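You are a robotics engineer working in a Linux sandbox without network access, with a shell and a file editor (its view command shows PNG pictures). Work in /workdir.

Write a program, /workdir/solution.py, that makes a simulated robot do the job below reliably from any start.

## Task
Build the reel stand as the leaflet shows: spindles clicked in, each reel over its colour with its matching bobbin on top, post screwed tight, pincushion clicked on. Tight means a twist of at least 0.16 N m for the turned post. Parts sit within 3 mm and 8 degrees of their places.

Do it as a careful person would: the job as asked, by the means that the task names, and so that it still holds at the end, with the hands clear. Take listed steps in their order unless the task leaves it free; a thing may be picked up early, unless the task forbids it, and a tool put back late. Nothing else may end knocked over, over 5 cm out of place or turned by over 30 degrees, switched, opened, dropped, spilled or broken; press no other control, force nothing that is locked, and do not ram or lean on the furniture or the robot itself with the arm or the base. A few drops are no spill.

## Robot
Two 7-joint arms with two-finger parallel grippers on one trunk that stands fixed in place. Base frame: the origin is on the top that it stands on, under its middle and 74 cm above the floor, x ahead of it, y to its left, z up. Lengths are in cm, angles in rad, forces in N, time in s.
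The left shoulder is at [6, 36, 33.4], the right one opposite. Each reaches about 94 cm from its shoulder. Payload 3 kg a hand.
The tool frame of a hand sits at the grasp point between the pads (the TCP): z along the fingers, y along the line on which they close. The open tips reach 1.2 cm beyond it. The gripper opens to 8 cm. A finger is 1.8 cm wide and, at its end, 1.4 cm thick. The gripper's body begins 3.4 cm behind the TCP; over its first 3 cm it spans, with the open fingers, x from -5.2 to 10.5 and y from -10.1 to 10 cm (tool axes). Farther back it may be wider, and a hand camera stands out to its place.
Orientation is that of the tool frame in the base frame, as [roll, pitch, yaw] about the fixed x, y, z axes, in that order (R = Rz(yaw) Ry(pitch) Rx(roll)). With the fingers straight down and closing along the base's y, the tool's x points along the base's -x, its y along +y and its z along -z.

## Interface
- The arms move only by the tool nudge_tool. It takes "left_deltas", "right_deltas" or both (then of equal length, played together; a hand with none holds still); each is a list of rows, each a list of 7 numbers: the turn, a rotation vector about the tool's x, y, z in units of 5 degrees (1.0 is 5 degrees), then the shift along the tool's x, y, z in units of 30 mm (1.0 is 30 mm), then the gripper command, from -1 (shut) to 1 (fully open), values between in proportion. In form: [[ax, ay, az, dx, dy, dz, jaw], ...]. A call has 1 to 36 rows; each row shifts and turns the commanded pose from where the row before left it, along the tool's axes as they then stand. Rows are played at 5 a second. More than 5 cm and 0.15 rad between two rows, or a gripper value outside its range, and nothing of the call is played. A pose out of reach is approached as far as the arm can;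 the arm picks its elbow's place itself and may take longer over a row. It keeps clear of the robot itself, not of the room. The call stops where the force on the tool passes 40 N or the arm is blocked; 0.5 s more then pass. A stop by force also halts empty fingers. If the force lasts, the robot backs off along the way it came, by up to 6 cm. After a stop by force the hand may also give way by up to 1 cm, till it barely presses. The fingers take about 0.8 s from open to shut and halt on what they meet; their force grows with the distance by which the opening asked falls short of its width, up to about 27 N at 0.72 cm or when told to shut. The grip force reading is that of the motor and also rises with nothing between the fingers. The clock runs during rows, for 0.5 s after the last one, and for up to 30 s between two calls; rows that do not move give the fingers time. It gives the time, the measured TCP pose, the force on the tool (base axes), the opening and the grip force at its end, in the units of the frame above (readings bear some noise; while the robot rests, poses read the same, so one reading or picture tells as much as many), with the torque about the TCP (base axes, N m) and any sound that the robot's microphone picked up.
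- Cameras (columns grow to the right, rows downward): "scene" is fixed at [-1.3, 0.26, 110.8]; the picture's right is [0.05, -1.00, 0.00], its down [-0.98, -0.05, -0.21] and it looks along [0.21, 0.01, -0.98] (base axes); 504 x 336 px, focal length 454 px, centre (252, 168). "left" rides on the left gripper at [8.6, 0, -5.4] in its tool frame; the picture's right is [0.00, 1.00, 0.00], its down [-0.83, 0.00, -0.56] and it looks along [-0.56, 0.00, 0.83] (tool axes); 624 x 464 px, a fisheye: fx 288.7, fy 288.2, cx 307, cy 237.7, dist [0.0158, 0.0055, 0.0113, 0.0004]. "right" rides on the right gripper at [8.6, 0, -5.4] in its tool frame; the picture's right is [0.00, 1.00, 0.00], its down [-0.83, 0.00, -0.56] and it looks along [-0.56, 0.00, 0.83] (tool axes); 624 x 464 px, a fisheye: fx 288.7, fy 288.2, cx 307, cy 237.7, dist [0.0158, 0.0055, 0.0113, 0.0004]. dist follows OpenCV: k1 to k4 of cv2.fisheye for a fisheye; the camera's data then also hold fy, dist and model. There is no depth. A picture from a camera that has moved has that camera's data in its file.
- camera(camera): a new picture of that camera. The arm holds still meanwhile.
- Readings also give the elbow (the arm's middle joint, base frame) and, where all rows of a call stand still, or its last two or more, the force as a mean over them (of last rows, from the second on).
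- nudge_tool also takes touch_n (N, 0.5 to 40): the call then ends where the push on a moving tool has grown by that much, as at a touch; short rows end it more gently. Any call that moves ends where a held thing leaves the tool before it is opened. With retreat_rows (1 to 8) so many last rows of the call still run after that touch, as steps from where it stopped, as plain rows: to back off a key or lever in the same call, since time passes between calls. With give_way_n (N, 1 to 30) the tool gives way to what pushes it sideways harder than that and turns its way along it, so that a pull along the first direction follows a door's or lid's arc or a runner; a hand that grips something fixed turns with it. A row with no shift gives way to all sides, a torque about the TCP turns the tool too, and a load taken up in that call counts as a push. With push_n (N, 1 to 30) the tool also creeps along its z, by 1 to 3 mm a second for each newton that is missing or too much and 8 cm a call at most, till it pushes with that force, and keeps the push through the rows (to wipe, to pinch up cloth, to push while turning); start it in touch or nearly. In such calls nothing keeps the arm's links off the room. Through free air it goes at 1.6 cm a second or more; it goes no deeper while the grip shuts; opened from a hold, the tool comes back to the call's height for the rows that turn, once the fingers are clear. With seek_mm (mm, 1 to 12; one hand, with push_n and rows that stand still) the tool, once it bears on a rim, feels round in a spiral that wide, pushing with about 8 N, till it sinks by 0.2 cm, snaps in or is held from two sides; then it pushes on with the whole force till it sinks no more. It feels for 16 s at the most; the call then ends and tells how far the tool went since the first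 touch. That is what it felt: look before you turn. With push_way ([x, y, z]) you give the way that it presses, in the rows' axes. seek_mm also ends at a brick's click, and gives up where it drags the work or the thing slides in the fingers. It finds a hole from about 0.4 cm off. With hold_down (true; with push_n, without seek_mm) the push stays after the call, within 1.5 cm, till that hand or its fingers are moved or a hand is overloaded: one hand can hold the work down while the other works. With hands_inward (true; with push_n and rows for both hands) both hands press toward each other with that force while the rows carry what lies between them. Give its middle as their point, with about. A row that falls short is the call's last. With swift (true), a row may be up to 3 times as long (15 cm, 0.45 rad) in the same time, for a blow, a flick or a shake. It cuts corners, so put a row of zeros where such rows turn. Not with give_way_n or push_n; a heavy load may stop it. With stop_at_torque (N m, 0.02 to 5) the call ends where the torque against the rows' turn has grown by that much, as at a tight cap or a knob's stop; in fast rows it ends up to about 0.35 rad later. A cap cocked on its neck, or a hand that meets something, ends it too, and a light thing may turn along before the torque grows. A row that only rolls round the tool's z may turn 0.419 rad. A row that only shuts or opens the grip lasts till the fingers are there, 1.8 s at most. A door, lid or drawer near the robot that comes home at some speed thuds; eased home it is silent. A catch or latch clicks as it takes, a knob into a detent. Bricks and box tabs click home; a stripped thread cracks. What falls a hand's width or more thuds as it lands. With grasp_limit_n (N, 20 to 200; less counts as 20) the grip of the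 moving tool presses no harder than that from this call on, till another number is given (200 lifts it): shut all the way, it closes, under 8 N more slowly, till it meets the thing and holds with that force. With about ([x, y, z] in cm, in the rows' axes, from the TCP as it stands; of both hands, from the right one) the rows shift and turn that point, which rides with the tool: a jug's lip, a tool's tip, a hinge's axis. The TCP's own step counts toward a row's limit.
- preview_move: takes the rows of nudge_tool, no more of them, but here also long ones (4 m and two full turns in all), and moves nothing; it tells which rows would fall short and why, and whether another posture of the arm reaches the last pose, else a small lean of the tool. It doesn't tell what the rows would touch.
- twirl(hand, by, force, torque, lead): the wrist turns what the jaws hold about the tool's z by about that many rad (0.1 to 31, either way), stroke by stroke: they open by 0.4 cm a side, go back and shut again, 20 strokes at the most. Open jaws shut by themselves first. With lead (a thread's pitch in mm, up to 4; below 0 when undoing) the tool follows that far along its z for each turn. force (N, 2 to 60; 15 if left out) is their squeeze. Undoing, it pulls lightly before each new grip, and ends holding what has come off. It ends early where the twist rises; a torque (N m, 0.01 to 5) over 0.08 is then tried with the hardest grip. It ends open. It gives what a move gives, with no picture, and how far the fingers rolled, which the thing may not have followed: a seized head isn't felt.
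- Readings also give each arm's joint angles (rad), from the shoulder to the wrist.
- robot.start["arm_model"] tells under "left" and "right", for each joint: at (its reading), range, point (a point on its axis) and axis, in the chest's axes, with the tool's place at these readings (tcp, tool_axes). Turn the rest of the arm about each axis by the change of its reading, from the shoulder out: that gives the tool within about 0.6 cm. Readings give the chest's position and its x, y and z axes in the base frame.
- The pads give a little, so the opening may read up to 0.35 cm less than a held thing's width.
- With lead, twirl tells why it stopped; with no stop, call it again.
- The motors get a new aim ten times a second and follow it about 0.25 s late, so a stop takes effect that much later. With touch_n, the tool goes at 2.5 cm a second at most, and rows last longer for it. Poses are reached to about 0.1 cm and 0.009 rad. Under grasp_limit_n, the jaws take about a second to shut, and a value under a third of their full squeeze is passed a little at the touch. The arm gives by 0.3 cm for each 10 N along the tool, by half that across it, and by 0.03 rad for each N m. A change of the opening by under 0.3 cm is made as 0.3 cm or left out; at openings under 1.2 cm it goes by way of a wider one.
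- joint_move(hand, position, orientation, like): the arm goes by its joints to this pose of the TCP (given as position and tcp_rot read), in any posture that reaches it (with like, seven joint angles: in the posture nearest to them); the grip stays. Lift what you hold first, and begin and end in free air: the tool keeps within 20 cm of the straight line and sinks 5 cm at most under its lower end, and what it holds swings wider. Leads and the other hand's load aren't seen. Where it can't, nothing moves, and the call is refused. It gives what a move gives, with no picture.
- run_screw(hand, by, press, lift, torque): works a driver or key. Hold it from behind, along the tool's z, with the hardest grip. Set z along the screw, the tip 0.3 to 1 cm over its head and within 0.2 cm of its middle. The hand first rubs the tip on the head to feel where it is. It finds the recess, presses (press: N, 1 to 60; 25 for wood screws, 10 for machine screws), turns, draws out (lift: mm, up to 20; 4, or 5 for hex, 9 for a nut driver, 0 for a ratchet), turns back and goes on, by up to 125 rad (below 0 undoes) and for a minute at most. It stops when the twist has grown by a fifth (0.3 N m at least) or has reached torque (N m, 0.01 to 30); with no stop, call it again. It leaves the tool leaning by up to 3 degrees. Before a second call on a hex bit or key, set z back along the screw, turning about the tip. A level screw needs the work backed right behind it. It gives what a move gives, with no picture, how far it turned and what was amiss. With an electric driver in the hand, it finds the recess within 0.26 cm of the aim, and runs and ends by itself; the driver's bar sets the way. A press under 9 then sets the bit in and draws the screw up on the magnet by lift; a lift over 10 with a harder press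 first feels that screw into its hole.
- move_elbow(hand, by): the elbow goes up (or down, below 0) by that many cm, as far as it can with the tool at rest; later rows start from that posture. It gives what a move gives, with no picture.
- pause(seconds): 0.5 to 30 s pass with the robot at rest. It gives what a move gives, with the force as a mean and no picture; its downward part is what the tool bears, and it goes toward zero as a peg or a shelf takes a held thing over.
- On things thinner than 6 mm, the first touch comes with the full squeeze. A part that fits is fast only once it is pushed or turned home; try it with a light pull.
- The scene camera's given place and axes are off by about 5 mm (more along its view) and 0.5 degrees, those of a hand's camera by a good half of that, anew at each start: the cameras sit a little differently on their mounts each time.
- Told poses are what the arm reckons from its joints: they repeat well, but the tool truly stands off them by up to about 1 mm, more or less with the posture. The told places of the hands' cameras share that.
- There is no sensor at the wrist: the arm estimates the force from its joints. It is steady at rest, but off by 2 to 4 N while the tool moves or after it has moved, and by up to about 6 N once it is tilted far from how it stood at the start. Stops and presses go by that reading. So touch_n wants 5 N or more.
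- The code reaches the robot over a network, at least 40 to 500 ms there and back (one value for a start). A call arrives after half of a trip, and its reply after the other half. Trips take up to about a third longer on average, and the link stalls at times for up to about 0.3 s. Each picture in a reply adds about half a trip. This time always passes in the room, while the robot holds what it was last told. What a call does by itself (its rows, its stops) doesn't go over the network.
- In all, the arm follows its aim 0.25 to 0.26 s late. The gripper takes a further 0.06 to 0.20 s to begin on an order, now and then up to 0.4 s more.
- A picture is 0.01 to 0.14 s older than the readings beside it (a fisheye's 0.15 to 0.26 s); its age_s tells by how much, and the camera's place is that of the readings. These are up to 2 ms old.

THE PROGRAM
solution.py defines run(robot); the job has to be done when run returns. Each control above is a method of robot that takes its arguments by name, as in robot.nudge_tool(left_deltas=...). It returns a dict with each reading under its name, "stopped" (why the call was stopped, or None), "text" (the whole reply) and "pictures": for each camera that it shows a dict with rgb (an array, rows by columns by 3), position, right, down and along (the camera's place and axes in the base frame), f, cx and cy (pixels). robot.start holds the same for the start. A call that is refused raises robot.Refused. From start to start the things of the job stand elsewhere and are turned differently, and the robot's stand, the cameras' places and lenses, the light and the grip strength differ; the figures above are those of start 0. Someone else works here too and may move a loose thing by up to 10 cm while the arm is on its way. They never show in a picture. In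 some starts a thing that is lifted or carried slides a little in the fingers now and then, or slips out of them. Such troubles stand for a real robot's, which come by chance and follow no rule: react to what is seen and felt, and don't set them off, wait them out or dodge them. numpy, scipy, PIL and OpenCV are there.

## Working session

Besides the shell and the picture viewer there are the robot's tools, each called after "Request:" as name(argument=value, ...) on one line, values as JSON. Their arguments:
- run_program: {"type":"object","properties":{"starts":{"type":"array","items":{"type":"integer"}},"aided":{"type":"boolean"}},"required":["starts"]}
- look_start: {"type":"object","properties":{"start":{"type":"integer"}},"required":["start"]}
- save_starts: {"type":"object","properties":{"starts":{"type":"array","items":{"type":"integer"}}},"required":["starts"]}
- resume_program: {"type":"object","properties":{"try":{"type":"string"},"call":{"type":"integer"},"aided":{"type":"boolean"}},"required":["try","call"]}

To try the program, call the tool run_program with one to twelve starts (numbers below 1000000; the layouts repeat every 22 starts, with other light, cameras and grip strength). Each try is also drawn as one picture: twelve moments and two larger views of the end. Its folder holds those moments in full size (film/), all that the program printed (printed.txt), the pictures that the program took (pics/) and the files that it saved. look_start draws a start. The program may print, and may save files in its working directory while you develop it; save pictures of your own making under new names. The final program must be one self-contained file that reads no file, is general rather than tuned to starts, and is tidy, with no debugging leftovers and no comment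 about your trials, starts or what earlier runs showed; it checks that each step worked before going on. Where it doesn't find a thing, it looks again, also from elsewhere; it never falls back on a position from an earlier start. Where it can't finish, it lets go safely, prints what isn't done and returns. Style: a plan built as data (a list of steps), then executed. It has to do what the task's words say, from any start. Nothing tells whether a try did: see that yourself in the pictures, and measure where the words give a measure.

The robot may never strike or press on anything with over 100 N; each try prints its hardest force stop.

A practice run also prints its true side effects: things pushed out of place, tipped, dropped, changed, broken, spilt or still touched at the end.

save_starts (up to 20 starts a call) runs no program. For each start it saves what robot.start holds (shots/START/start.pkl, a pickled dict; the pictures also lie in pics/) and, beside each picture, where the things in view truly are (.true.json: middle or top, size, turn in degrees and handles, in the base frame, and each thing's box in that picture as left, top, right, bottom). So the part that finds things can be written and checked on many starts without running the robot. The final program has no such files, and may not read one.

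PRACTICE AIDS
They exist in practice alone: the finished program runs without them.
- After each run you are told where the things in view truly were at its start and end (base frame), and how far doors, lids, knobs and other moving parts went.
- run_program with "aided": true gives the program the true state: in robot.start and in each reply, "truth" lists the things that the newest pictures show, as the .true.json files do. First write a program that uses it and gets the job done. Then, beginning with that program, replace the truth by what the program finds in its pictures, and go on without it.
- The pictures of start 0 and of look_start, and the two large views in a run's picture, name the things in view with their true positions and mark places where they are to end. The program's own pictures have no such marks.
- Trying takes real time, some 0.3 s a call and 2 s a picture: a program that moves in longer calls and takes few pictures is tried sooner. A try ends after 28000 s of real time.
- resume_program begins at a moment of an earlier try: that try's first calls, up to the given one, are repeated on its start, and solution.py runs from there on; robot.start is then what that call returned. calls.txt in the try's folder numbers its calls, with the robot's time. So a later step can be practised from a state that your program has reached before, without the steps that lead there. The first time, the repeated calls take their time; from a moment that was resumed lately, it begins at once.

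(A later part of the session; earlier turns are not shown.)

```bash
cd /workdir; wc -l dev/src/*; cat dev/build.sh; cat dev/trace.py
```

```text
   68 dev/src/10_head.py
  199 dev/src/20_shapes.py
  132 dev/src/30_view.py
  326 dev/src/40_find.py
  167 dev/src/50_arm.py
  247 dev/src/60_bench.py
  375 dev/src/70_job.py
 1514 total
#!/bin/sh
# dev build (with traces) -> solution.py
cd /workdir; (cat dev/src/[1-9]*.py; echo; echo; cat dev/trace.py) > solution.py; python3 -c "import ast;ast.parse(open('solution.py').read())"
np.set_printoptions(precision=3,suppress=True,linewidth=220)
LOG=[]
def note(*a):
    if not LOG: LOG.append(open('log.txt','w'))
    print(*a,file=LOG[0],flush=True)
def trace(arm, aim, options=None):
    r=arm.reply
    extra=[l for l in r['text'].split('\n') if not l.startswith(('left','right','chest','t:','head pan','stops so'))]
    note(f"   [{r['t']}] {arm.side[0]} {arm.pose.at} err {(arm.pose.at-aim.at).round(2)} f {arm.force} tz {r[arm.side+'_wrist_torque'][2]} w {arm.opening} {options or ''} {(r['stopped'] or '')[:90]} {' | '.join(e for e in extra if not e.startswith('stopped'))[:200]}")
DUMPS=[]
def dump(bench, thing, views):
    import pickle
    P=lambda p:(p.at,p.axes)
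    things=[bench.base,bench.leaflet,bench.rack,*bench.parts]
    d=dict(aim=things.index(thing),things=[(t.shape.name,t.colour,P(t.pose),things.index(t.on) if t.on else None,t.known) for t in things],
           views=[dict(picture=v.picture,tool=P(v.tool),opening=v.opening,eye=P(v.eye)) for v in views])
    pickle.dump(d,open(f'dump{len(DUMPS)}.pkl','wb')); DUMPS.append(1); note('DUMP',len(DUMPS)-1,thing.name,thing.pose.at)
_view_init=View.__init__
def _keep(self,picture,*a):
    _view_init(self,picture,*a); self.picture=picture
View.__init__=_keep
```

```bash
cd /workdir; cat dev/src/10_head.py dev/src/20_shapes.py dev/src/30_view.py
```

```text
"""Builds the reel stand with two arms, guided by the hands' cameras.

Lengths are in cm, angles in rad and forces in N, in the robot's base frame unless said otherwise.
"""
import contextlib
import itertools
from dataclasses import dataclass, field, replace
from functools import cached_property

import cv2
import numpy as np
from scipy.spatial import cKDTree
from scipy.spatial.transform import Rotation

UP = np.array([0.0, 0.0, 1.0])


class Trouble(Exception):
    """A step did not go as it should."""


def unit(v):
    v = np.asarray(v, float)
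    return v / (np.linalg.norm(v, axis=-1, keepdims=True) + 1e-12)


def turn(vector):
    """The rotation matrix of a rotation vector."""
    return cv2.Rodrigues(np.asarray(vector, float))[0]


def circle(count):
    """Unit vectors evenly spread round the z axis."""
    angles = (np.arange(count) + 0.5) * 2 * np.pi / count
    return np.c_[np.cos(angles), np.sin(angles), np.zeros(count)]


@dataclass(frozen=True, eq=False)
class Pose:
    at: np.ndarray
    axes: np.ndarray = field(default_factory=lambda: np.eye(3))

    def outer(self, points):
        """Points of this frame, given in the frame round it."""
        return np.asarray(points, float) @ self.axes.T + self.at

    def inner(self, points):
        return (np.asarray(points, float) - self.at) @ self.axes

    def __mul__(self, other):
        return Pose(self.outer(other.at), self.axes @ other.axes)

    def inverse(self):
        back = np.linalg.inv(self.axes)
        return Pose(-back @ self.at, back)

    def moved(self, shift, spin=(0, 0, 0)):
        return Pose(self.at + shift, turn(spin) @ self.axes)

    @property
    def axis(self):
        return self.axes[:, 2]


def standing(x, y, z=0.0, yaw=0.0):
    return Pose(np.array([x, y, z], float), turn(yaw * UP))


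# ---------------------------------------------------------------- shapes

def crosses_box(start, ends, low, high):
    """Which of the sight lines from start to ends pass through a box."""
    run = ends - start
    run = np.where(np.abs(run) < 1e-9, 1e-9, run)
    first, second = (low - start) / run, (high - start) / run
    enter, leave = np.minimum(first, second).max(-1), np.maximum(first, second).min(-1)
    return (enter < leave) & (enter < 1) & (leave > 0)


def rim(radius, centre):
    """Points and tangents of a level circle."""
    out = circle(int(np.clip(24 * radius, 12, 40)))
    return centre + radius * out, np.cross(UP, out)


def joined(pairs):
    return tuple(np.vstack(part) for part in zip(*pairs))


class Lathe:
    """A part that is round about its z axis.

    The profile lists (radius, height) from the foot up. Rims are the circles that show as edges, and
    `paint` numbers the profile's coloured stretches. The TCP belongs at the height `grip` when the
    fingers come from above the part, and at `waist` when they come from its side.
    """

    def __init__(self, name, profile, rims, grip, waist, paint=(), reversible=False):
        self.name, self.grip, self.waist, self.reversible = name, grip, waist, reversible
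        self.profile = np.array(profile, float)
        self.radius, self.height = self.profile.max(axis=0)
        self.width = 2 * self.radius_at(waist)
        self.rims = joined(rim(radius, height * UP) for radius, height in rims)
        patches = []
        for k, (start, end) in enumerate(zip(self.profile, self.profile[1:])):
            length = np.linalg.norm(end - start)
            count = int(np.ceil(length / 0.3))
            normal = unit([end[1] - start[1], start[0] - end[0]])
            patches += [(*(start + (end - start) * (i + 0.5) / count), *normal, length / count, k in paint)
                        for i in range(count)]
        self.bands = np.array(patches)
        slants = np.arctan2(-np.diff(self.profile[:, 0]), np.diff(self.profile[:, 1]))
        bends = [(*corner, np.cos(slant), np.sin(slant))
                 for corner, below, above in zip(self.profile[1:], slants, slants[1:]) if above - below < 0.7
                 for slant in np.arange(below + 0.04, above, 0.08)]
        self.flanks = np.array([*self.bands[self.bands[:, 2] > 0.15, :4], *bends])
        out = circle(12)
        self.cloud = np.vstack([r * out + z * UP for r, z in self.bands[:, :2]])
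        self.normals = np.vstack([across * out + up * UP for across, up in self.bands[:, 2:4]])
        self.areas = np.repeat(self.bands[:, 0] * self.bands[:, 4], len(out))
        self.painted = np.repeat(self.bands[:, 5] > 0, len(out))

    def radius_at(self, heights):
        return np.interp(heights, self.profile[:, 1] + 1e-6 * np.arange(len(self.profile)), self.profile[:, 0])

    def hides(self, eye, points, skip=0.05, margin=0.1):
        """Which points the part, grown by the margin, hides from the eye; sight lines begin `skip` from them."""
        towards = unit(eye - points)
        nearest = np.maximum(((0.5 * self.height * UP - points) * towards).sum(-1), 0)
        half = np.hypot(self.radius, self.height / 2)
        runs = np.maximum(nearest[:, None] - half, skip) + np.arange(0, 2 * half, 0.2)
        along = points[:, None] + runs[..., None] * towards[:, None]
        radii = self.radius_at(along[..., 2])
        return ((radii > 0) & (np.hypot(along[..., 0], along[..., 1]) < radii + margin)).any(axis=1)

    def outline(self, eye):
        """The rims and the silhouette that can be seen from the eye, as points and tangents."""
        radius, height, across, up = self.flanks.T
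        cosine = (across * radius - up * (eye[2] - height)) / (across * np.hypot(eye[0], eye[1]) + 1e-9)
        pairs = [self.rims]
        for side in (-1, 1):
            angle = np.arctan2(eye[1], eye[0]) + side * np.arccos(np.clip(cosine, -1, 1))
            out = np.c_[np.cos(angle), np.sin(angle), 0 * angle]
            points = radius[:, None] * out + height[:, None] * UP
            tangents = unit(np.cross(across[:, None] * out + up[:, None] * UP, eye - points))
            pairs.append((points[np.abs(cosine) < 1], tangents[np.abs(cosine) < 1]))
        points, tangents = joined(pairs)
        seen = ~self.hides(eye, points, 0.25, -0.03)
        return points[seen], tangents[seen]


class Blocks:
    """A thing made of boxes, each given by two corners; their top edges and the marks show as edges."""

    def __init__(self, name, boxes, marks=()):
        self.name = name
        self.boxes = [(np.array(low, float), np.array(high, float)) for low, high in boxes]
        self.radius = max(np.abs(np.array(box)[:, :2]).max() for box in self.boxes)
        self.height = max(high[2] for _, high in self.boxes)
        edges, cloud = list(marks), []
        for low, high in self.boxes:
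            corners = np.array([[low[0], low[1]], [high[0], low[1]], [high[0], high[1]], [low[0], high[1]]])
            corners = np.c_[corners, np.full(4, high[2])]
            for start, end in zip(corners, np.roll(corners, 1, axis=0)):
                points = np.linspace(start, end, int(np.linalg.norm(end - start) / 0.6) + 2)[1:-1]
                edges.append((points, np.tile(unit(end - start), (len(points), 1))))
            spans = [np.linspace(a, b, int((b - a) / 0.8) + 2) for a, b in zip(low, high)]
            grid = np.stack(np.meshgrid(*spans), -1).reshape(-1, 3)
            cloud.append(grid[(np.isclose(grid, low) | np.isclose(grid, high)).any(axis=1)])
        self.edges, self.cloud = joined(edges), np.vstack(cloud)

    def hides(self, eye, points):
        return np.any([crosses_box(eye, points, low + 0.03, high - 0.03) for low, high in self.boxes], axis=0)

    def outline(self, eye):
        seen = ~self.hides(eye, self.edges[0])
        return self.edges[0][seen], self.edges[1][seen]


# The places on the base and the rack are given in their own frames.
SOCKETS = {"red": (-10.25, 3.0, 4.8), "yellow": (-4.25, 3.0, 4.8), "green": (1.75, 3.0, 4.8),
           "blue": (-10.25, -3.0, 2.4), "purple": (-4.25, -3.0, 2.4), "pink": (1.75, -3.0, 2.4)}
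STUD = (9.5, 0.0, 2.4)
RACK_SLOTS = [(x, y, 0.6) for x in (-2.1, 2.1) for y in (4.2, 0.0, -4.2)]
TENON, COLLAR_TOP, SHOULDER = 1.4, 2.6, 6.0

BASE = Blocks("base", [((-13.7, -5.95, 0), (13.7, 5.95, 2.4)), ((-13.7, 0, 2.4), (5.2, 5.95, 4.8))],
              [rim(2.2, np.array(socket)) for socket in SOCKETS.values()])
RACK = Blocks("rack", [((-3.8, -6.0, 0), (3.8, 6.0, 2.0))])
LEAFLET = Blocks("leaflet", [((0, -20.9, -0.3), (30, 20.9, 0))])
LEAFLET_LEAN = 1.05
SPINDLE = Lathe("spindle", [(0, 0), (0.3, 0), (0.38, 0.3), (0.38, 1.4), (0.7, 1.4), (0.7, 2.6), (0.3, 2.6), (0.3, 9.1),
                            (0.17, 9.6), (0, 9.6)],
                rims=[(0.7, 1.4), (0.7, 2.6), (0.17, 9.6)], grip=8.6, waist=6.8)
REEL = Lathe("reel", [(0, 0), (0.4, 0), (1.15, 0), (1.55, 0), (1.55, 0.4), (1.45, 0.4), (1.45, 4.1), (1.55, 4.1),
                      (1.55, 4.5), (1.15, 4.5), (0.4, 4.5), (0, 4.5)],
             rims=[(1.55, 0), (1.55, 4.1), (1.55, 4.5), (1.15, 4.5), (0.36, 4.5)],
             grip=4.2, waist=3.4, paint=[1, 5, 9], reversible=True)
BOBBIN = Lathe("bobbin", [(0, 0), (0.35, 0), (1.04, 0), (1.04, 1.2), (0.35, 1.2), (0, 1.2)],
               rims=[(1.04, 0), (1.04, 1.2), (0.35, 1.2)], grip=1.4, waist=0.6, paint=[1, 2, 3], reversible=True)
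POST = Lathe("post", [(0, 0), (1.52, 0), (1.52, 0.6), (1.2, 1.05), (1.22, 1.6), (1.4, 2.4), (1.4, 4.8), (1.22, 6.0),
                      (0.6, 6.0), (0.6, 6.75), (0.48, 7.0), (0, 7.0)],
             rims=[(1.52, 0), (1.22, 6.0), (0.48, 7.0)], grip=4.6, waist=4.2)
CUSHION = Lathe("pincushion", [(0, 0), (1.64, 0), (2.23, 1.18), (2.54, 1.67), (2.62, 2.3), (2.54, 2.83), (2.18, 3.58),
                               (1.21, 4.2), (0.65, 4.43), (0, 4.48)],
                rims=[(1.64, 0), (2.23, 1.18)], grip=2.3, waist=2.3, paint=range(2, 9))


@dataclass(eq=False)
class Thing:
    """A thing on the table.

    `on` is the base or rack that it sits in, `known` tells whether its pose can be trusted,
    and `placed` whether it has been seen at its final place.
    """
    shape: object
    colour: str = ""
    pose: Pose = standing(0, 0)
    on: object = None
    known: bool = False
    placed: bool = False

    @property
    def name(self):
        return f"{self.colour} {self.shape.name}".strip()

    @property
    def middle(self):
        return self.pose.outer(0.5 * self.shape.height * UP)

    @property
    def cloud(self):
        return self.pose.outer(self.shape.cloud)

    @property
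    def top(self):
        return self.cloud[:, 2].max()

    def hides(self, eye, points):
        return self.shape.hides(self.pose.inner(eye), self.pose.inner(points))


# The hand as boxes in the tool's frame: body, camera, its bracket, the box opposite, and the wrist.
HAND_BOXES = [(np.array(low), np.array(high)) for low, high in (
    ((-2.0, -10.3, -10.5), (2.0, 10.3, -3.35)), ((7.2, -1.7, -8.6), (11.1, 1.7, -5.0)),
    ((2.0, -1.7, -10.0), (7.2, 1.7, -7.0)), ((-5.5, -4.0, -8.5), (-2.0, 4.0, -4.6)),
    ((-3.2, -10.5, -12.5), (3.2, 10.5, -5.5)), ((-6.0, -6.0, -30.0), (6.0, 8.0, -10.5)))]


def corners(boxes):
    return np.array([corner for box in boxes for corner in itertools.product(*zip(*box))])


HAND_OUTLINE = np.vstack([np.linspace(start, end, 7) for box in HAND_BOXES[:5]
                          for start, end in itertools.combinations(corners([box]), 2)])


def finger_boxes(opening):
    """The two fingers as boxes in the tool's frame, each from the tip up."""
    boxes = []
    for inner, outer, top, bottom in ((0.0, 1.45, -0.6, 1.2), (0.75, 2.2, -1.5, -0.6), (1.5, 2.7, -3.4, -1.5)):
        near, far = opening / 2 + inner, opening / 2 + outer
        boxes.append((np.array([-0.95, near, top]), np.array([0.95, far, bottom])))
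        boxes.append((np.array([-0.95, -far, top]), np.array([0.95, -near, bottom])))
    return boxes


# ---------------------------------------------------------------- pictures

TABLE_RGB = np.array([195.0, 170.0, 120.0])
# Each colour's windows: hue (middle and half range, in degrees), saturation (least, most), least brightness.
COLOURS = {"red": [(0, 14, 0.52, 1.1, 0.15)], "yellow": [(54, 9, 0.48, 1.1, 0.3), (48, 9, 0.7, 1.1, 0.3)],
           "green": [(118, 40, 0.25, 1.1, 0.12)], "blue": [(220, 22, 0.25, 1.1, 0.1)],
           "purple": [(288, 33, 0.24, 1.1, 0.1)], "pink": [(352, 25, 0.11, 0.54, 0.4)],
           "white": [(0, 200, -1.0, 0.27, 0.6)], "wood": [(38, 11, 0.2, 0.66, 0.35)]}


def table_grid(step, xs=(2, 60), ys=(-43, 43)):
    """Points spread evenly over the table's top."""
    x, y = np.meshgrid(np.arange(*xs, step), np.arange(*ys, step), indexing="ij")
    return np.c_[x.ravel(), y.ravel(), np.zeros(x.size)]


class View:
    """One picture of a hand's fisheye camera, with the place that it was taken from."""

    def __init__(self, picture, tool, opening):
        self.told = Pose(np.array(picture["position"], float),
                         np.array([picture["right"], picture["down"], picture["along"]], float).T)
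        self.eye = self.told
        self.focal = np.array([picture["f"], picture.get("fy", picture["f"])])
        self.centre = np.array([picture["cx"], picture["cy"]])
        self.lens = np.r_[np.asarray(picture["dist"])[::-1], 1.0]
        self.tool, self.opening = tool, opening
        self.rgb = cv2.GaussianBlur(picture["rgb"].astype(np.float32), (0, 0), 0.7)
        self.balance()
        self.hsv = cv2.cvtColor(self.rgb / 255, cv2.COLOR_RGB2HSV)
        self.masks = {}

    def balance(self):
        """Takes out the camera's brightness and colour cast, going by the table's top."""
        top = table_grid(1.0, (6, 46), (-36, 36))
        top = top[self.shows(top)]
        top = top[np.argsort(np.linalg.norm(top - self.eye.at, axis=1))[:1600]]
        colours = self.sample(self.project(top)) + 1
        tint = (colours[:, 1] - colours[:, 2]) / colours[:, 1]
        wooden = (tint > 0.1) & (tint < 0.45) & (colours[:, 0] < 1.3 * colours[:, 1])
        if wooden.sum() > 50:
            self.rgb *= (TABLE_RGB / np.median(colours[wooden], axis=0)).astype(np.float32)

    def mask(self, colour):
        """How much each pixel is of that colour, from 0 to 1."""
        if colour not in self.masks:
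            h, s, v = cv2.split(self.hsv)
            inside = [np.minimum.reduce([(half - np.abs((h - hue + 180) % 360 - 180)) / 6,
                                         (s - least) / 0.1, (most - s) / 0.1, (v - dark) / 0.1])
                      for hue, half, least, most, dark in COLOURS[colour]]
            self.masks[colour] = np.clip(0.5 + np.max(inside, axis=0), 0, 1)
        return self.masks[colour]

    def streaks(self, width):
        """How much each pixel belongs to a streak of light wood, narrower than `width` pixels, from 0 to 1."""
        disc = cv2.getStructuringElement(cv2.MORPH_ELLIPSE, (width, width))
        return np.clip(cv2.morphologyEx(self.rgb[..., 1], cv2.MORPH_TOPHAT, disc) / 40, 0, 1) * self.mask("wood")

    @cached_property
    def grain(self):
        """The products xx, xy and yy of the picture's slopes, which tell how strong its edges are and how they run."""
        dx, dy = (cv2.Sobel(self.rgb, cv2.CV_32F, *order, scale=0.25) for order in ((1, 0), (0, 1)))
        return cv2.GaussianBlur(np.dstack([(dx * dx).sum(-1), (dx * dy).sum(-1), (dy * dy).sum(-1)]), (0, 0), 0.8)

    def correct(self, mount):
        """Allows for how the camera truly sits: a shift and a turn in its own axes."""
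        self.eye = self.told * Pose(mount[:3], turn(mount[3:]))

    def project(self, points):
        q = self.eye.inner(points)
        across = np.hypot(q[..., 0], q[..., 1]) + 1e-9
        angle = np.arctan2(across, q[..., 2])
        bent = angle * np.polyval(self.lens, angle ** 2)
        return q[..., :2] * (bent / across)[..., None] * self.focal + self.centre

    def rays(self, pixels):
        flat = (np.asarray(pixels, float) - self.centre) / self.focal
        angles = np.linspace(0, 1.7, 800)
        angle = np.interp(np.linalg.norm(flat, axis=-1), angles * np.polyval(self.lens, angles ** 2), angles)
        return np.concatenate([unit(flat) * np.sin(angle)[..., None], np.cos(angle)[..., None]], -1) @ self.eye.axes.T

    def sample(self, pixels, image=None):
        image = self.rgb if image is None else image
        flat = np.asarray(pixels, np.float32).reshape(-1, 2)
        padded = np.r_[flat, np.zeros((-len(flat) % 256 + 256, 2), np.float32)].reshape(-1, 256, 2)
        values = cv2.remap(image, padded, None, cv2.INTER_LINEAR).reshape(-1, *image.shape[2:])
        return values[:len(flat)].reshape(np.shape(pixels)[:-1] + image.shape[2:])

    def shows(self, points):
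        """Which points lie in the picture, with no part of the own hand in front of them."""
        pixels = self.project(points)
        height, width = self.rgb.shape[:2]
        inside = np.all((pixels > 4) & (pixels < [width - 5, height - 5]), axis=-1)
        inside &= np.linalg.norm(pixels - self.centre, axis=-1) < 0.49 * width
        eye, ends = self.tool.inner(self.eye.at), self.tool.inner(points)
        for low, high in HAND_BOXES[:1] + finger_boxes(self.opening):
            inside &= ~crosses_box(eye, ends, low - 0.1, high + 0.1)
        return inside

    def edges(self, points, tangents, reach):
        """Looks up to `reach` pixels across a model's edges for the picture's.

        Gives the pixels found, the directions looked along, and the edges' strengths.
        """
        pixels = self.project(points)
        along = unit(self.project(points + 0.01 * tangents) - pixels)
        normals = np.c_[along[:, 1], -along[:, 0]]
        steps = np.arange(-reach - 1, reach + 1.01, 0.5)
        lines = pixels[:, None] + steps[:, None] * normals[:, None]
        strips = sum(self.sample(lines + k * along[:, None]) for k in (-1, 0, 1)) / 3
        slope = np.linalg.norm(strips[:, 2:] - strips[:, :-2], axis=-1)
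        inner, before, after = slope[:, 1:-1], slope[:, :-2], slope[:, 2:]
        peaks = np.where((inner >= before) & (inner >= after), inner, 0)
        best = np.arange(len(pixels)), np.argmax(peaks * np.exp(-(steps[2:-2] / (1.3 * reach)) ** 2), axis=1)
        bend = np.maximum(2 * inner[best] - before[best] - after[best], 1e-6)
        offsets = steps[2:-2][best[1]] + np.clip(0.25 * (after[best] - before[best]) / bend, -0.25, 0.25)
        return pixels + offsets[:, None] * normals, normals, peaks[best]


def least_squares(misses, start, weights, slack, tolerance):
    """Gauss-Newton steps that let misses beyond the tolerance go; `slack` is how far each unknown may be from zero."""
    x = np.array(start, float)
    pull = np.diag(1 / np.asarray(slack, float) ** 2)
    for _ in range(5):
        miss = misses(x)
        slopes = np.array([misses(x + step) - miss for step in 1e-4 * np.eye(len(x))]).T / 1e-4
        spread = max(tolerance, 1.5 * np.median(np.abs(miss)))
        trust = weights / (1 + (miss / spread) ** 2) ** 2
        x -= np.linalg.solve(slopes.T * trust @ slopes + pull, slopes.T * trust @ miss + pull @ x)
    return x
```

```bash
cd /workdir; cat dev/src/40_find.py dev/src/50_arm.py
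```

```text
# ---------------------------------------------------------------- finding things

def open_to_view(view, points, others):
    """Which points neither the hand nor any of the other things hides."""
    seen = view.shows(points)
    if not seen.any():
        return seen
    centre = points.mean(axis=0)
    size = np.linalg.norm(points - centre, axis=1).max()
    line = view.eye.at - centre
    for other in others:
        nearest = centre + line * np.clip((other.middle - centre) @ line / (line @ line), 0, 1)
        if np.linalg.norm(other.middle - nearest) < size + 1.2 * other.shape.radius + other.shape.height / 2:
            seen[seen] = ~other.hides(view.eye.at, points[seen])
    return seen


def match_outlines(views, things, others, reach):
    """Pairs the things' visible edges with the pictures' edges, view by view."""
    matches = []
    for view in views:
        for thing in things:
            points, tangents = thing.shape.outline(thing.pose.inner(view.eye.at))
            points, tangents = thing.pose.outer(points), tangents @ thing.pose.axes.T
            seen = open_to_view(view, points, [other for other in [*things, *others] if other is not thing])
            if seen.sum() >= 3:
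                matches.append((view, points[seen], *view.edges(points[seen], tangents[seen], reach)))
    return matches


def edge_misses(matches, motion):
    return np.concatenate([((view.project(motion.outer(points)) - found) * normals).sum(axis=1)
                           for view, points, found, normals, _ in matches])


def edge_weights(matches):
    return np.concatenate([np.clip((match[4] - 1.0) / 7, 0, 1) for match in matches])


VERB = False
FREE = (3, 3, 3, 0.3, 0.3, 0.3)
FLAT = (3, 3, 1e-4, 1e-4, 1e-4, 0.3)
LEVEL = (3, 3, 3, 1e-4, 1e-4, 0.3)
UPRIGHT = (3, 3, 1e-4, 1e-4, 1e-4, 1e-4)


def fit(views, things, others=(), slack=UPRIGHT, reaches=(6, 3, 2), frame=None):
    """Moves the things together till their edges lie on the pictures'; gives the share that do.

    `slack` is how far they may shift along and turn about the axes of `frame`.
    """
    frame = frame or Pose(things[0].middle)
    x = np.zeros(6)

    def motion(values):
        return frame * Pose(values[:3], turn(values[3:])) * frame.inverse()

    for reach in reaches:
        matches = match_outlines(views, things, others, reach)
        if sum(len(match[1]) for match in matches) < 10:
            return 0.0
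        undo = motion(x).inverse()
        x = least_squares(lambda values: edge_misses(matches, motion(values) * undo), x,
                          edge_weights(matches), slack, 0.3 * reach)
        change = motion(x) * undo
        for thing in things:
            thing.pose = change * thing.pose
    return float(np.mean((np.abs(edge_misses(matches, change)) < 1.0) * edge_weights(matches)))


def calibrate(views):
    """Works out how a camera sits on its hand, from views of the base from several sides."""
    matches, x = [], np.zeros(12)
    for view in views:
        base = Thing(BASE, pose=find_base([view])[0])
        if fit([view], [base], slack=FREE) > 0.6:
            matches += [(view, base.pose.inner(points), *rest)
                        for _, points, *rest in match_outlines([view], [base], [], 2)]
            rough = base.pose
    if len(matches) < 4:
        raise Trouble("the base is seen from too few sides to set the camera by it")

    def misses(values):
        for view in views:
            view.correct(values[:6])
        return edge_misses(matches, rough * Pose(values[6:9], turn(values[9:])))

    level = [1] * 3 + [0.03] * 3 + [3, 3, 0.003, 0.001, 0.001, 0.3]
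    rough = standing(*rough.at[:2], 0, np.arctan2(*rough.axes[1::-1, 0]))
    for tolerance in (30, 5, 0.6):
        x = least_squares(misses, x, edge_weights(matches), level, tolerance)
    miss = np.median(np.abs(misses(x)))
    note('mount', x[:6], miss, len(matches))
    if miss > 0.35:
        raise Trouble("the views of the base do not agree with each other")
    return x[:6]


def seen_colour(views, points, colour, others=()):
    """How much the points are of that colour, over the views that show them."""
    total, count = np.zeros(len(points)), np.zeros(len(points))
    for view in views:
        seen = open_to_view(view, points, others)
        total += seen * view.sample(view.project(points), view.mask(colour))
        count += seen
    return total / np.maximum(count, 1), count


def best_layout(score, xs, ys, yaws, steps):
    """The standing pose that scores highest, where score(places, yaw) rates many places at once."""
    places = table_grid(steps, xs, ys)
    scores = np.array([score(places, yaw) for yaw in yaws])
    k, i = np.unravel_index(np.argmax(scores), scores.shape)
    return standing(*places[i], yaws[k]), scores[k, i]


class Chart:
    """Values on a grid over the table, to be read at any place."""

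    def __init__(self, measure, step, xs=(2, 60), ys=(-43, 43), blur=0.0):
        self.step, self.corner = step, np.array([xs[0], ys[0]])
        self.values = measure(table_grid(step, xs, ys)).reshape(len(np.arange(*xs, step)), -1).astype(np.float32)
        if blur:
            self.values = cv2.GaussianBlur(self.values, (0, 0), blur / step)

    def __call__(self, points):
        cells = np.clip(np.rint((points[..., :2] - self.corner) / self.step), 0, np.array(self.values.shape) - 1)
        return self.values[cells[..., 0].astype(int), cells[..., 1].astype(int)]


def find_base(views):
    """Finds the base by its six coloured discs."""
    charts = {colour: Chart(lambda grid: seen_colour(views, grid + socket[2] * UP, colour)[0], 0.3, blur=1.2)
              for colour, socket in SOCKETS.items()}

    def score(places, yaw):
        return np.mean([np.sqrt(charts[colour](places + turn(yaw * UP) @ socket))
                        for colour, socket in SOCKETS.items()], axis=0)

    pose, rating = best_layout(score, (8, 52), (-25, 25), np.arange(-np.pi, np.pi, 0.04), 0.4)
    base = Thing(BASE, pose=pose)
    fit(views, [base], slack=FLAT, reaches=(8, 4, 2))
    return base.pose, rating


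def find_leaflet(views, others):
    """Finds the leaflet as the white board whose foot and sides border on the table."""
    white = Chart(lambda grid: seen_colour(views, grid, "white", others)[0], 0.5, xs=(20, 80), blur=0.4)
    half = LEAFLET.boxes[0][1][1]
    across = np.linspace(1 - half, half - 1, 25)
    inside = [(0.7, y, 0) for y in across]
    outside = [(-0.7, y, 0) for y in across] + [(0.5, side * (half + gap), 0) for side in (-1, 1) for gap in (1, 2, 3)]

    def score(places, yaw):
        return sum(sign * white(places[:, None] + np.array(probes) @ turn(yaw * UP).T).mean(axis=1)
                   for sign, probes in ((1, inside), (-1, outside)))

    pose, rating = best_layout(score, (30, 70), (-25, 25), np.arange(-0.8, 0.8, 0.025), 0.5)
    leaflet = Thing(LEAFLET, pose=pose * Pose(np.zeros(3), turn([0, -LEAFLET_LEAN, 0])))
    fit(views, [leaflet], others, FLAT, (8, 4), frame=Pose(pose.at))
    return leaflet.pose, np.sqrt(max(rating, 0))


def paint_score(views, shape, colour, feet, axes, others):
    """How well the part's colour fills, and keeps within, its outline for each place of its foot."""
    total, count = np.zeros(len(feet)), np.zeros(len(feet))
    middle = 0.5 * shape.height * axes[:, 2]
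    cloud, normals = shape.cloud[::5] @ axes.T, shape.normals[::5] @ axes.T
    areas, painted = shape.areas[::5], shape.painted[::5]
    for view in views:
        seen = open_to_view(view, feet + middle, others)
        if not seen.any():
            continue
        mask, towards = view.mask(colour), unit(view.eye.at - feet[seen] - middle)
        facing = np.maximum(towards @ normals.T, 0) * areas
        filled = view.sample(view.project(feet[seen, None] + cloud), mask)
        inside = (facing * filled * np.where(painted, 1, -0.5)).sum(axis=1) / (facing @ painted + 1e-6)
        first = unit(np.cross(towards, [0.6, 0.8, 0.0]))
        outward = circle(12)[:, :2] @ np.stack([first, np.cross(towards, first)], axis=1)
        around = feet[seen, None] + cloud[np.argmax(outward @ cloud.T, axis=2)] + 0.4 * outward
        outside = view.sample(view.project(around), mask).mean(axis=1)
        weight = np.linalg.norm(view.eye.at - feet[seen], axis=1) ** -2
        total[seen] += weight * (inside - 1.5 * outside)
        count[seen] += weight
    return total / (count + 1e-4)


def edge_score(views, shape, feet, axes, others):
    """How well the part's outline lies on the pictures' edges for each place of its foot."""
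    total, count = np.zeros(len(feet)), np.zeros(len(feet))
    cells = np.unique(feet // 5, axis=0, return_inverse=True)[1].ravel()
    for view in views:
        seen = open_to_view(view, feet + 0.6 * shape.height * axes[:, 2], others)
        for cell in np.unique(cells[seen]):
            near = seen & (cells == cell)
            pose = Pose(feet[near].mean(axis=0), axes)
            points, tangents = (part[::2] @ axes.T for part in shape.outline(pose.inner(view.eye.at)))
            u, v = unit(view.project(pose.at + points + 0.01 * tangents) - view.project(pose.at + points)).T
            xx, xy, yy = np.moveaxis(view.sample(view.project(feet[near, None] + points), view.grain), -1, 0)
            along = xx * u * u + 2 * xy * u * v + yy * v * v
            sharp = np.sqrt(np.abs(xx + yy - along)) - 2 * np.sqrt(np.abs(along))
            total[near] += np.clip(sharp / 7, 0, 1).mean(axis=1)
            count[near] += 1
    return 1.5 * total / (count + 0.3)


def clear_of(points, things, margin):
    """Which points lie farther than the margin from all the things, seen from above."""
    clear = np.ones(len(points), bool)
    for thing in things:
        cloud = thing.cloud[:, :2].astype(np.float32)
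        corners = cv2.convexHull(cloud)[:, 0]
        outward = unit((np.roll(corners, -1, axis=0) - corners) @ [[0, -1], [1, 0]])
        near = np.flatnonzero(np.all((points[:, :2] > cloud.min(0) - margin) & (points[:, :2] < cloud.max(0) + margin), 1))
        clear[near] &= ((points[near, None, :2] - corners) * outward).sum(-1).max(axis=1) > margin
    return clear


def rate(views, part, feet, axes, others):
    """How well the part, turned to these axes, fits the pictures with its foot at each of these places."""
    if not part.colour:
        return edge_score(views, part.shape, feet, axes, others)
    return paint_score(views, part.shape, part.colour, feet, axes, others)


def best_fit(views, part, guesses, others, refine, tries=4):
    """The best of the part's guessed poses once they are fitted to the edges, and how sure it is, from 0 to 1.

    Each guess is a pair of axes and many places of the foot; refine(thing) fits a thing and gives the quality.
    """
    peaks = []
    for axes, feet in guesses:
        ratings = rate(views, part, feet, axes, others) if len(feet) else np.zeros(0)
        for _ in range(tries):
            if ratings.max(initial=0) > 0.15:
                best = np.argmax(ratings)
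                peaks.append((ratings[best], replace(part, pose=Pose(feet[best], axes))))
                ratings[np.linalg.norm(feet - feet[best], axis=1) < 0.8] = 0
    peaks = sorted(peaks, key=lambda peak: -peak[0])[:tries]
    fitted = [(part.pose, 0.0)]
    for _, thing in peaks:
        quality = refine(thing)
        rating = rate(views, part, thing.pose.at[None], thing.pose.axes, others)[0]
        fitted.append((thing.pose, (min(rating, 0.8) + quality) / 2))
        if VERB: print('      ', thing.middle.round(2), thing.pose.axis.round(2), round(_, 2), round(rating, 2), round(quality, 2))
    return max(fitted, key=lambda found: found[1])


def find_standing(views, part, others, within=None):
    """Finds a part that stands on the table, anywhere or within that distance of where it was."""
    feet = table_grid(0.25) if within is None else table_grid(0.2, *(part.pose.at[:2, None] + [-within, within]))
    if part.colour:
        marks = feet + 0.7 * part.shape.height * UP
        feet = feet[np.max([view.sample(view.project(marks), view.mask(part.colour)) for view in views], axis=0) > 0.4]
    feet = feet[clear_of(feet, others, 0.7 * part.shape.radius)]
    return best_fit(views, part, [(np.eye(3), feet)], others, lambda thing: fit(views, [thing], others))


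def find_again(view, part, others):
    """Finds a part close to where it was, and lying or standing as it did."""
    def refine(thing):
        return fit([view], [thing], others, FLAT, (9, 6, 3, 2))

    return max((best_fit([view], part, [(part.pose.axes, part.pose.at + shifts)], others, refine, 2)
                for shifts in (np.zeros((1, 3)), table_grid(0.1, (-1.6, 1.6), (-1.6, 1.6)))), key=lambda found: found[1])


def attitudes(shape):
    """Axes that point all ways, closely enough for the part's length: a ring for each tilt, the upright one first."""
    count = 2 * int(1.5 * shape.height + 2)
    tilts = np.linspace(0, np.pi, count + 1)[:count // 2 + 1 if shape.reversible else None]
    return [[turn(tilt * side) for side in circle(max(1, int(2 * count * np.sin(tilt))))] for tilt in tilts]


def find_fallen(views, part, others, place, holes):
    """Finds a part near the place in any attitude: where the views agree on its colour, or stuck in one of the holes."""
    shape, step = part.shape, 0.15 + part.shape.radius / 10
    low = np.array([*place[:2] - 16, 0])
    voxels = np.stack(np.meshgrid(*map(np.arange, low, low + [32, 32, 15], [step] * 3), indexing="ij"), -1)
    marks = [view.mask(part.colour) if part.colour else view.streaks(int(10 + 12 * shape.width)) for view in views]
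    volume = np.mean([view.sample(view.project(voxels), mark) for view, mark in zip(views, marks)], axis=0)
    known = cKDTree(np.vstack([other.cloud for other in others]))
    volume[volume > 0.2] *= known.query(voxels[volume > 0.2], distance_upper_bound=0.3)[0] > 0.3
    middles = voxels[volume > max(0.35, np.quantile(volume, 0.985))]
    middles = middles[(middles[:, 2] > 0.3) & clear_of(middles, [other for other in others if other.shape is LEAFLET], 0)]
    holes = [hole for hole in holes if np.linalg.norm((hole - place)[:2]) < 12]
    core = shape.cloud[shape.painted | (not part.colour)]
    core = (core[::len(core) // 24 | 1] - 0.5 * shape.height * UP) * [0.6, 0.6, 0.9]

    def fullest(axes):
        cells = np.rint((middles - low) / step).astype(int)[:, None] + np.rint(core @ axes.T / step).astype(int)
        fill = volume.ravel()[np.ravel_multi_index(cells.T, volume.shape, mode="clip")].mean(axis=0)
        return fill.max(initial=0), axes, middles[np.argsort(-fill)[:300]] - 0.5 * shape.height * axes[:, 2]

    found = []
    for ring in attitudes(shape):
        upright = not found
        ranked = sorted(map(fullest, ring), key=lambda guess: -guess[0])
        guesses = [guess[1:] for guess in ranked[:None if part.colour else 4] if guess[0] > 0.4]
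        guesses += [(axes, np.array([hole - depth * axes[:, 2] for hole in holes for depth in (0.2, 0.6, 1.0, 1.4)]))
                    for axes in ring if axes[2, 2] > 0.8]
        pose, sureness = best_fit(views, part, guesses, others,
                                  lambda thing: fit(views, [thing], others, LEVEL if upright else FREE), 3)
        found.append((pose, sureness + 0.05 * upright))
    return max(found, key=lambda pair: pair[1])


def find_rack(views, slots, others):
    """Finds the rack by its outline and by the spindles that stand in the given slots."""
    def measure(grid):
        return edge_score(views, SPINDLE, grid + slots[0][2] * UP, np.eye(3), others) * clear_of(grid, others, 1.5)

    chart = Chart(measure, 0.2, (10, 64), (-48, 12), blur=0.15)

    def score(places, yaw):
        scores = chart(places[:, None] + np.array(slots) @ turn(yaw * UP).T).mean(axis=1)
        best = np.argsort(-scores)[:20]
        scores[best] += edge_score(views, RACK, places[best], turn(yaw * UP), others) / len(slots)
        return scores

    pose, _ = best_layout(score, (14, 60), (-44, 8), np.arange(-np.pi, np.pi, 0.05), 0.2)
    group = [Thing(RACK, pose=pose)] + [Thing(SPINDLE, pose=pose * Pose(np.array(slot))) for slot in slots]
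    quality = fit(views, group, others, FLAT, (3, 2))
    return group[0].pose, quality


# ---------------------------------------------------------------- arms

def hand_pose(at, yaw=0.0, tilt=0.0):
    """Fingers down and the camera facing along yaw; a tilt above zero swings the fingers forward."""
    return Pose(np.array(at, float), turn(yaw * UP) @ turn([0, -tilt, 0]) @ np.diag([-1.0, 1.0, -1.0]))


def yaw_of(pose):
    return np.arctan2(-pose.axes[0, 1], pose.axes[1, 1])


def slant_of(hold):
    """The tilt of the hand at which a part with this pose in the tool's frame stands upright."""
    return np.arctan2(-hold.axis[0], -hold.axis[2])


def wrapped(angle):
    return (angle + np.pi) % (2 * np.pi) - np.pi


def spin_between(first, second):
    """The rotation vector, in the first pose's axes, that turns it into the second."""
    return Rotation.from_matrix(first.axes.T @ second.axes).as_rotvec()


def at_height(pose, height):
    return Pose(np.array([*pose.at[:2], height]), pose.axes)


def steps_along(start, waypoints, step, swing=0.14):
    """Poses along straight lines through the waypoints."""
    poses = []
    for end in waypoints:
        spin, shift = spin_between(start, end), end.at - start.at
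        count = int(np.ceil(max(np.linalg.norm(shift) / step, np.linalg.norm(spin) / swing, 1e-6)))
        poses += [Pose(start.at + shift * k / count, start.axes @ turn(spin * k / count)) for k in range(1, count + 1)]
        start = end
    return poses


def clearance(hand, opening, cloud):
    """How near the hand comes to any point of the cloud."""
    points = hand.inner(cloud[np.linalg.norm(cloud - hand.outer([0, 0, -12]), axis=1) < 22])
    gaps = [np.maximum(np.maximum(low - points, points - high), 0) for low, high in HAND_BOXES + finger_boxes(opening)]
    return float(np.sqrt(min((gap ** 2).sum(axis=1).min(initial=100.0) for gap in gaps)))


def headroom(hand, opening):
    """How far the hand's lowest corner is above the table."""
    return hand.outer(corners(HAND_BOXES + finger_boxes(opening)))[:, 2].min()


class Arm:
    """One arm with its gripper and camera. Every move is reckoned from the pose last measured."""

    def __init__(self, robot, side):
        self.robot, self.side = robot, side
        self.sign = 1 if side == "left" else -1
        self.foot = np.array([*robot.start["arm_model"][side]["point"][0][:2], 0.0])
        self.other_foot = self.foot * [1, -1, 1]
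        self.home = hand_pose([40, 52 * self.sign, 42])
        self.mount = np.zeros(6)
        self.load, self.hold, self.snapped = None, None, False
        self.read(robot.start)
        self.asked = self.opening

    def read(self, reply):
        self.reply = reply
        self.pose = Pose(np.array(reply[f"{self.side}_position"], float),
                         Rotation.from_euler("xyz", reply[f"{self.side}_tcp_rot"]).as_matrix())
        self.opening = reply[f"{self.side}_gripper_width"]
        self.force = np.array(reply[f"{self.side}_contact_force"], float)
        self.snapped |= "snap" in str(reply.get("heard"))
        if self.load:
            self.load.pose = self.pose * self.hold

    def bearing(self, pose):
        return np.arctan2(*(pose.at - self.foot)[1::-1])

    def twist(self, pose):
        """How far the last joint stands from the middle of its range at that pose."""
        return wrapped(yaw_of(pose) - self.bearing(pose) + self.sign * np.pi / 4)

    def strain(self, hand):
        """A guess at how hard a pose is: 0 is easy, and over 1 is too near the robot itself or out of reach."""
        outline, wrist = hand.outer(HAND_OUTLINE), hand.outer([0, 0, -23])

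        def apart(points, foot):
            return np.linalg.norm((points - foot)[..., :2], axis=-1).min()

        shares = (abs(self.twist(hand)) / 2.75, 3.5 / apart(outline, 0),
                  10.2 / apart(outline, self.foot), 10.2 / apart(outline, self.other_foot),
                  27 / apart(wrist, self.foot), 19 / apart(wrist, self.other_foot), apart(wrist, self.foot) / 80)
        return (max(*shares, 0.7) - 0.7) / 0.3

    def hanging(self, pose):
        """How far the hand or its load reaches below the TCP at that pose."""
        load = (pose * self.hold).outer(self.load.shape.cloud)[:, 2].min() if self.load else np.inf
        return pose.at[2] - min(load, headroom(pose, self.asked))

    def sweep(self, start, end):
        """Waypoints from one pose to another that turn the wrist the way its range allows."""
        swing = self.twist(end) - self.twist(start) + wrapped(self.bearing(end) - self.bearing(start))
        rest = spin_between(start.moved(0, swing * UP), end)
        return [Pose(start.at + share * (end.at - start.at), turn(share * swing * UP) @ start.axes @ turn(share * rest))
                for share in np.linspace(0, 1, int(abs(swing)) + 2)[1:]]

    def rows(self, poses):
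        jaw = float(np.clip(self.asked / 4 - 1, -1, 1))
        return [[*map(float, np.degrees(spin_between(last, pose)) / 5), *map(float, last.inner(pose.at) / 3), jaw]
                for last, pose in zip([self.pose] + poses, poses)]

    def reaches(self, waypoints):
        for coarse in itertools.count(1):
            poses = steps_along(self.pose, waypoints, 4.0 * coarse, 0.14 * coarse)
            if len(poses) <= 36:
                return "fall short" not in self.robot.preview_move(**{f"{self.side}_deltas": self.rows(poses)})["text"]

    def move(self, *waypoints, step=4.0, swing=0.14, **options):
        """Goes through the waypoints; tells whether it got to the last one with nothing stopping it."""
        poses = steps_along(self.pose, waypoints, step, swing)
        rows = self.rows(poses)
        for first in range(0, len(rows), 36):
            self.read(self.robot.nudge_tool(**{f"{self.side}_deltas": rows[first:first + 36]}, **options))
            trace(self, poses[min(first + 35, len(poses) - 1)], options)
            if self.reply["stopped"]:
                break
        arrived = not self.reply["stopped"] and np.linalg.norm(self.pose.at - waypoints[-1].at) < 1.0
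        if self.load:
            self.check_grip()
        return arrived

    def travel(self, *waypoints, **options):
        """A move through free air, which has to arrive."""
        if not self.move(*waypoints, **options):
            raise Trouble(f"the {self.side} arm did not get where it was sent")

    def jaws(self, opening):
        self.asked = opening
        self.move(self.pose)

    def grip(self, part):
        """Shuts the fingers on the part, which centres it and lines it up with the pads."""
        self.jaws(0.0)
        hold = self.pose.inverse() * part.pose
        station = -hold.at @ hold.axis
        axes = turn(np.cross(hold.axis, unit(hold.axis * [1, 0, 1]))) @ hold.axes
        self.load, self.hold = part, Pose(hold.outer(station * UP) * [1, 0, 1] - station * axes[:, 2], axes)
        part.on, part.known, part.pose = None, True, self.pose * self.hold
        self.check_grip()

    def check_grip(self):
        if self.opening < 0.5 * self.load.shape.width:
            part, self.load = self.load, None
            part.known = False
            raise Trouble(f"the {part.name} is not in the fingers")

    def look(self):
        """A picture taken once the arm has come to rest."""
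        self.read(self.robot.pause(seconds=0.5))
        if self.load:
            self.check_grip()
        view = View(self.robot.camera(camera=self.side)["pictures"][self.side], self.pose, self.opening)
        view.correct(self.mount)
        return view
```

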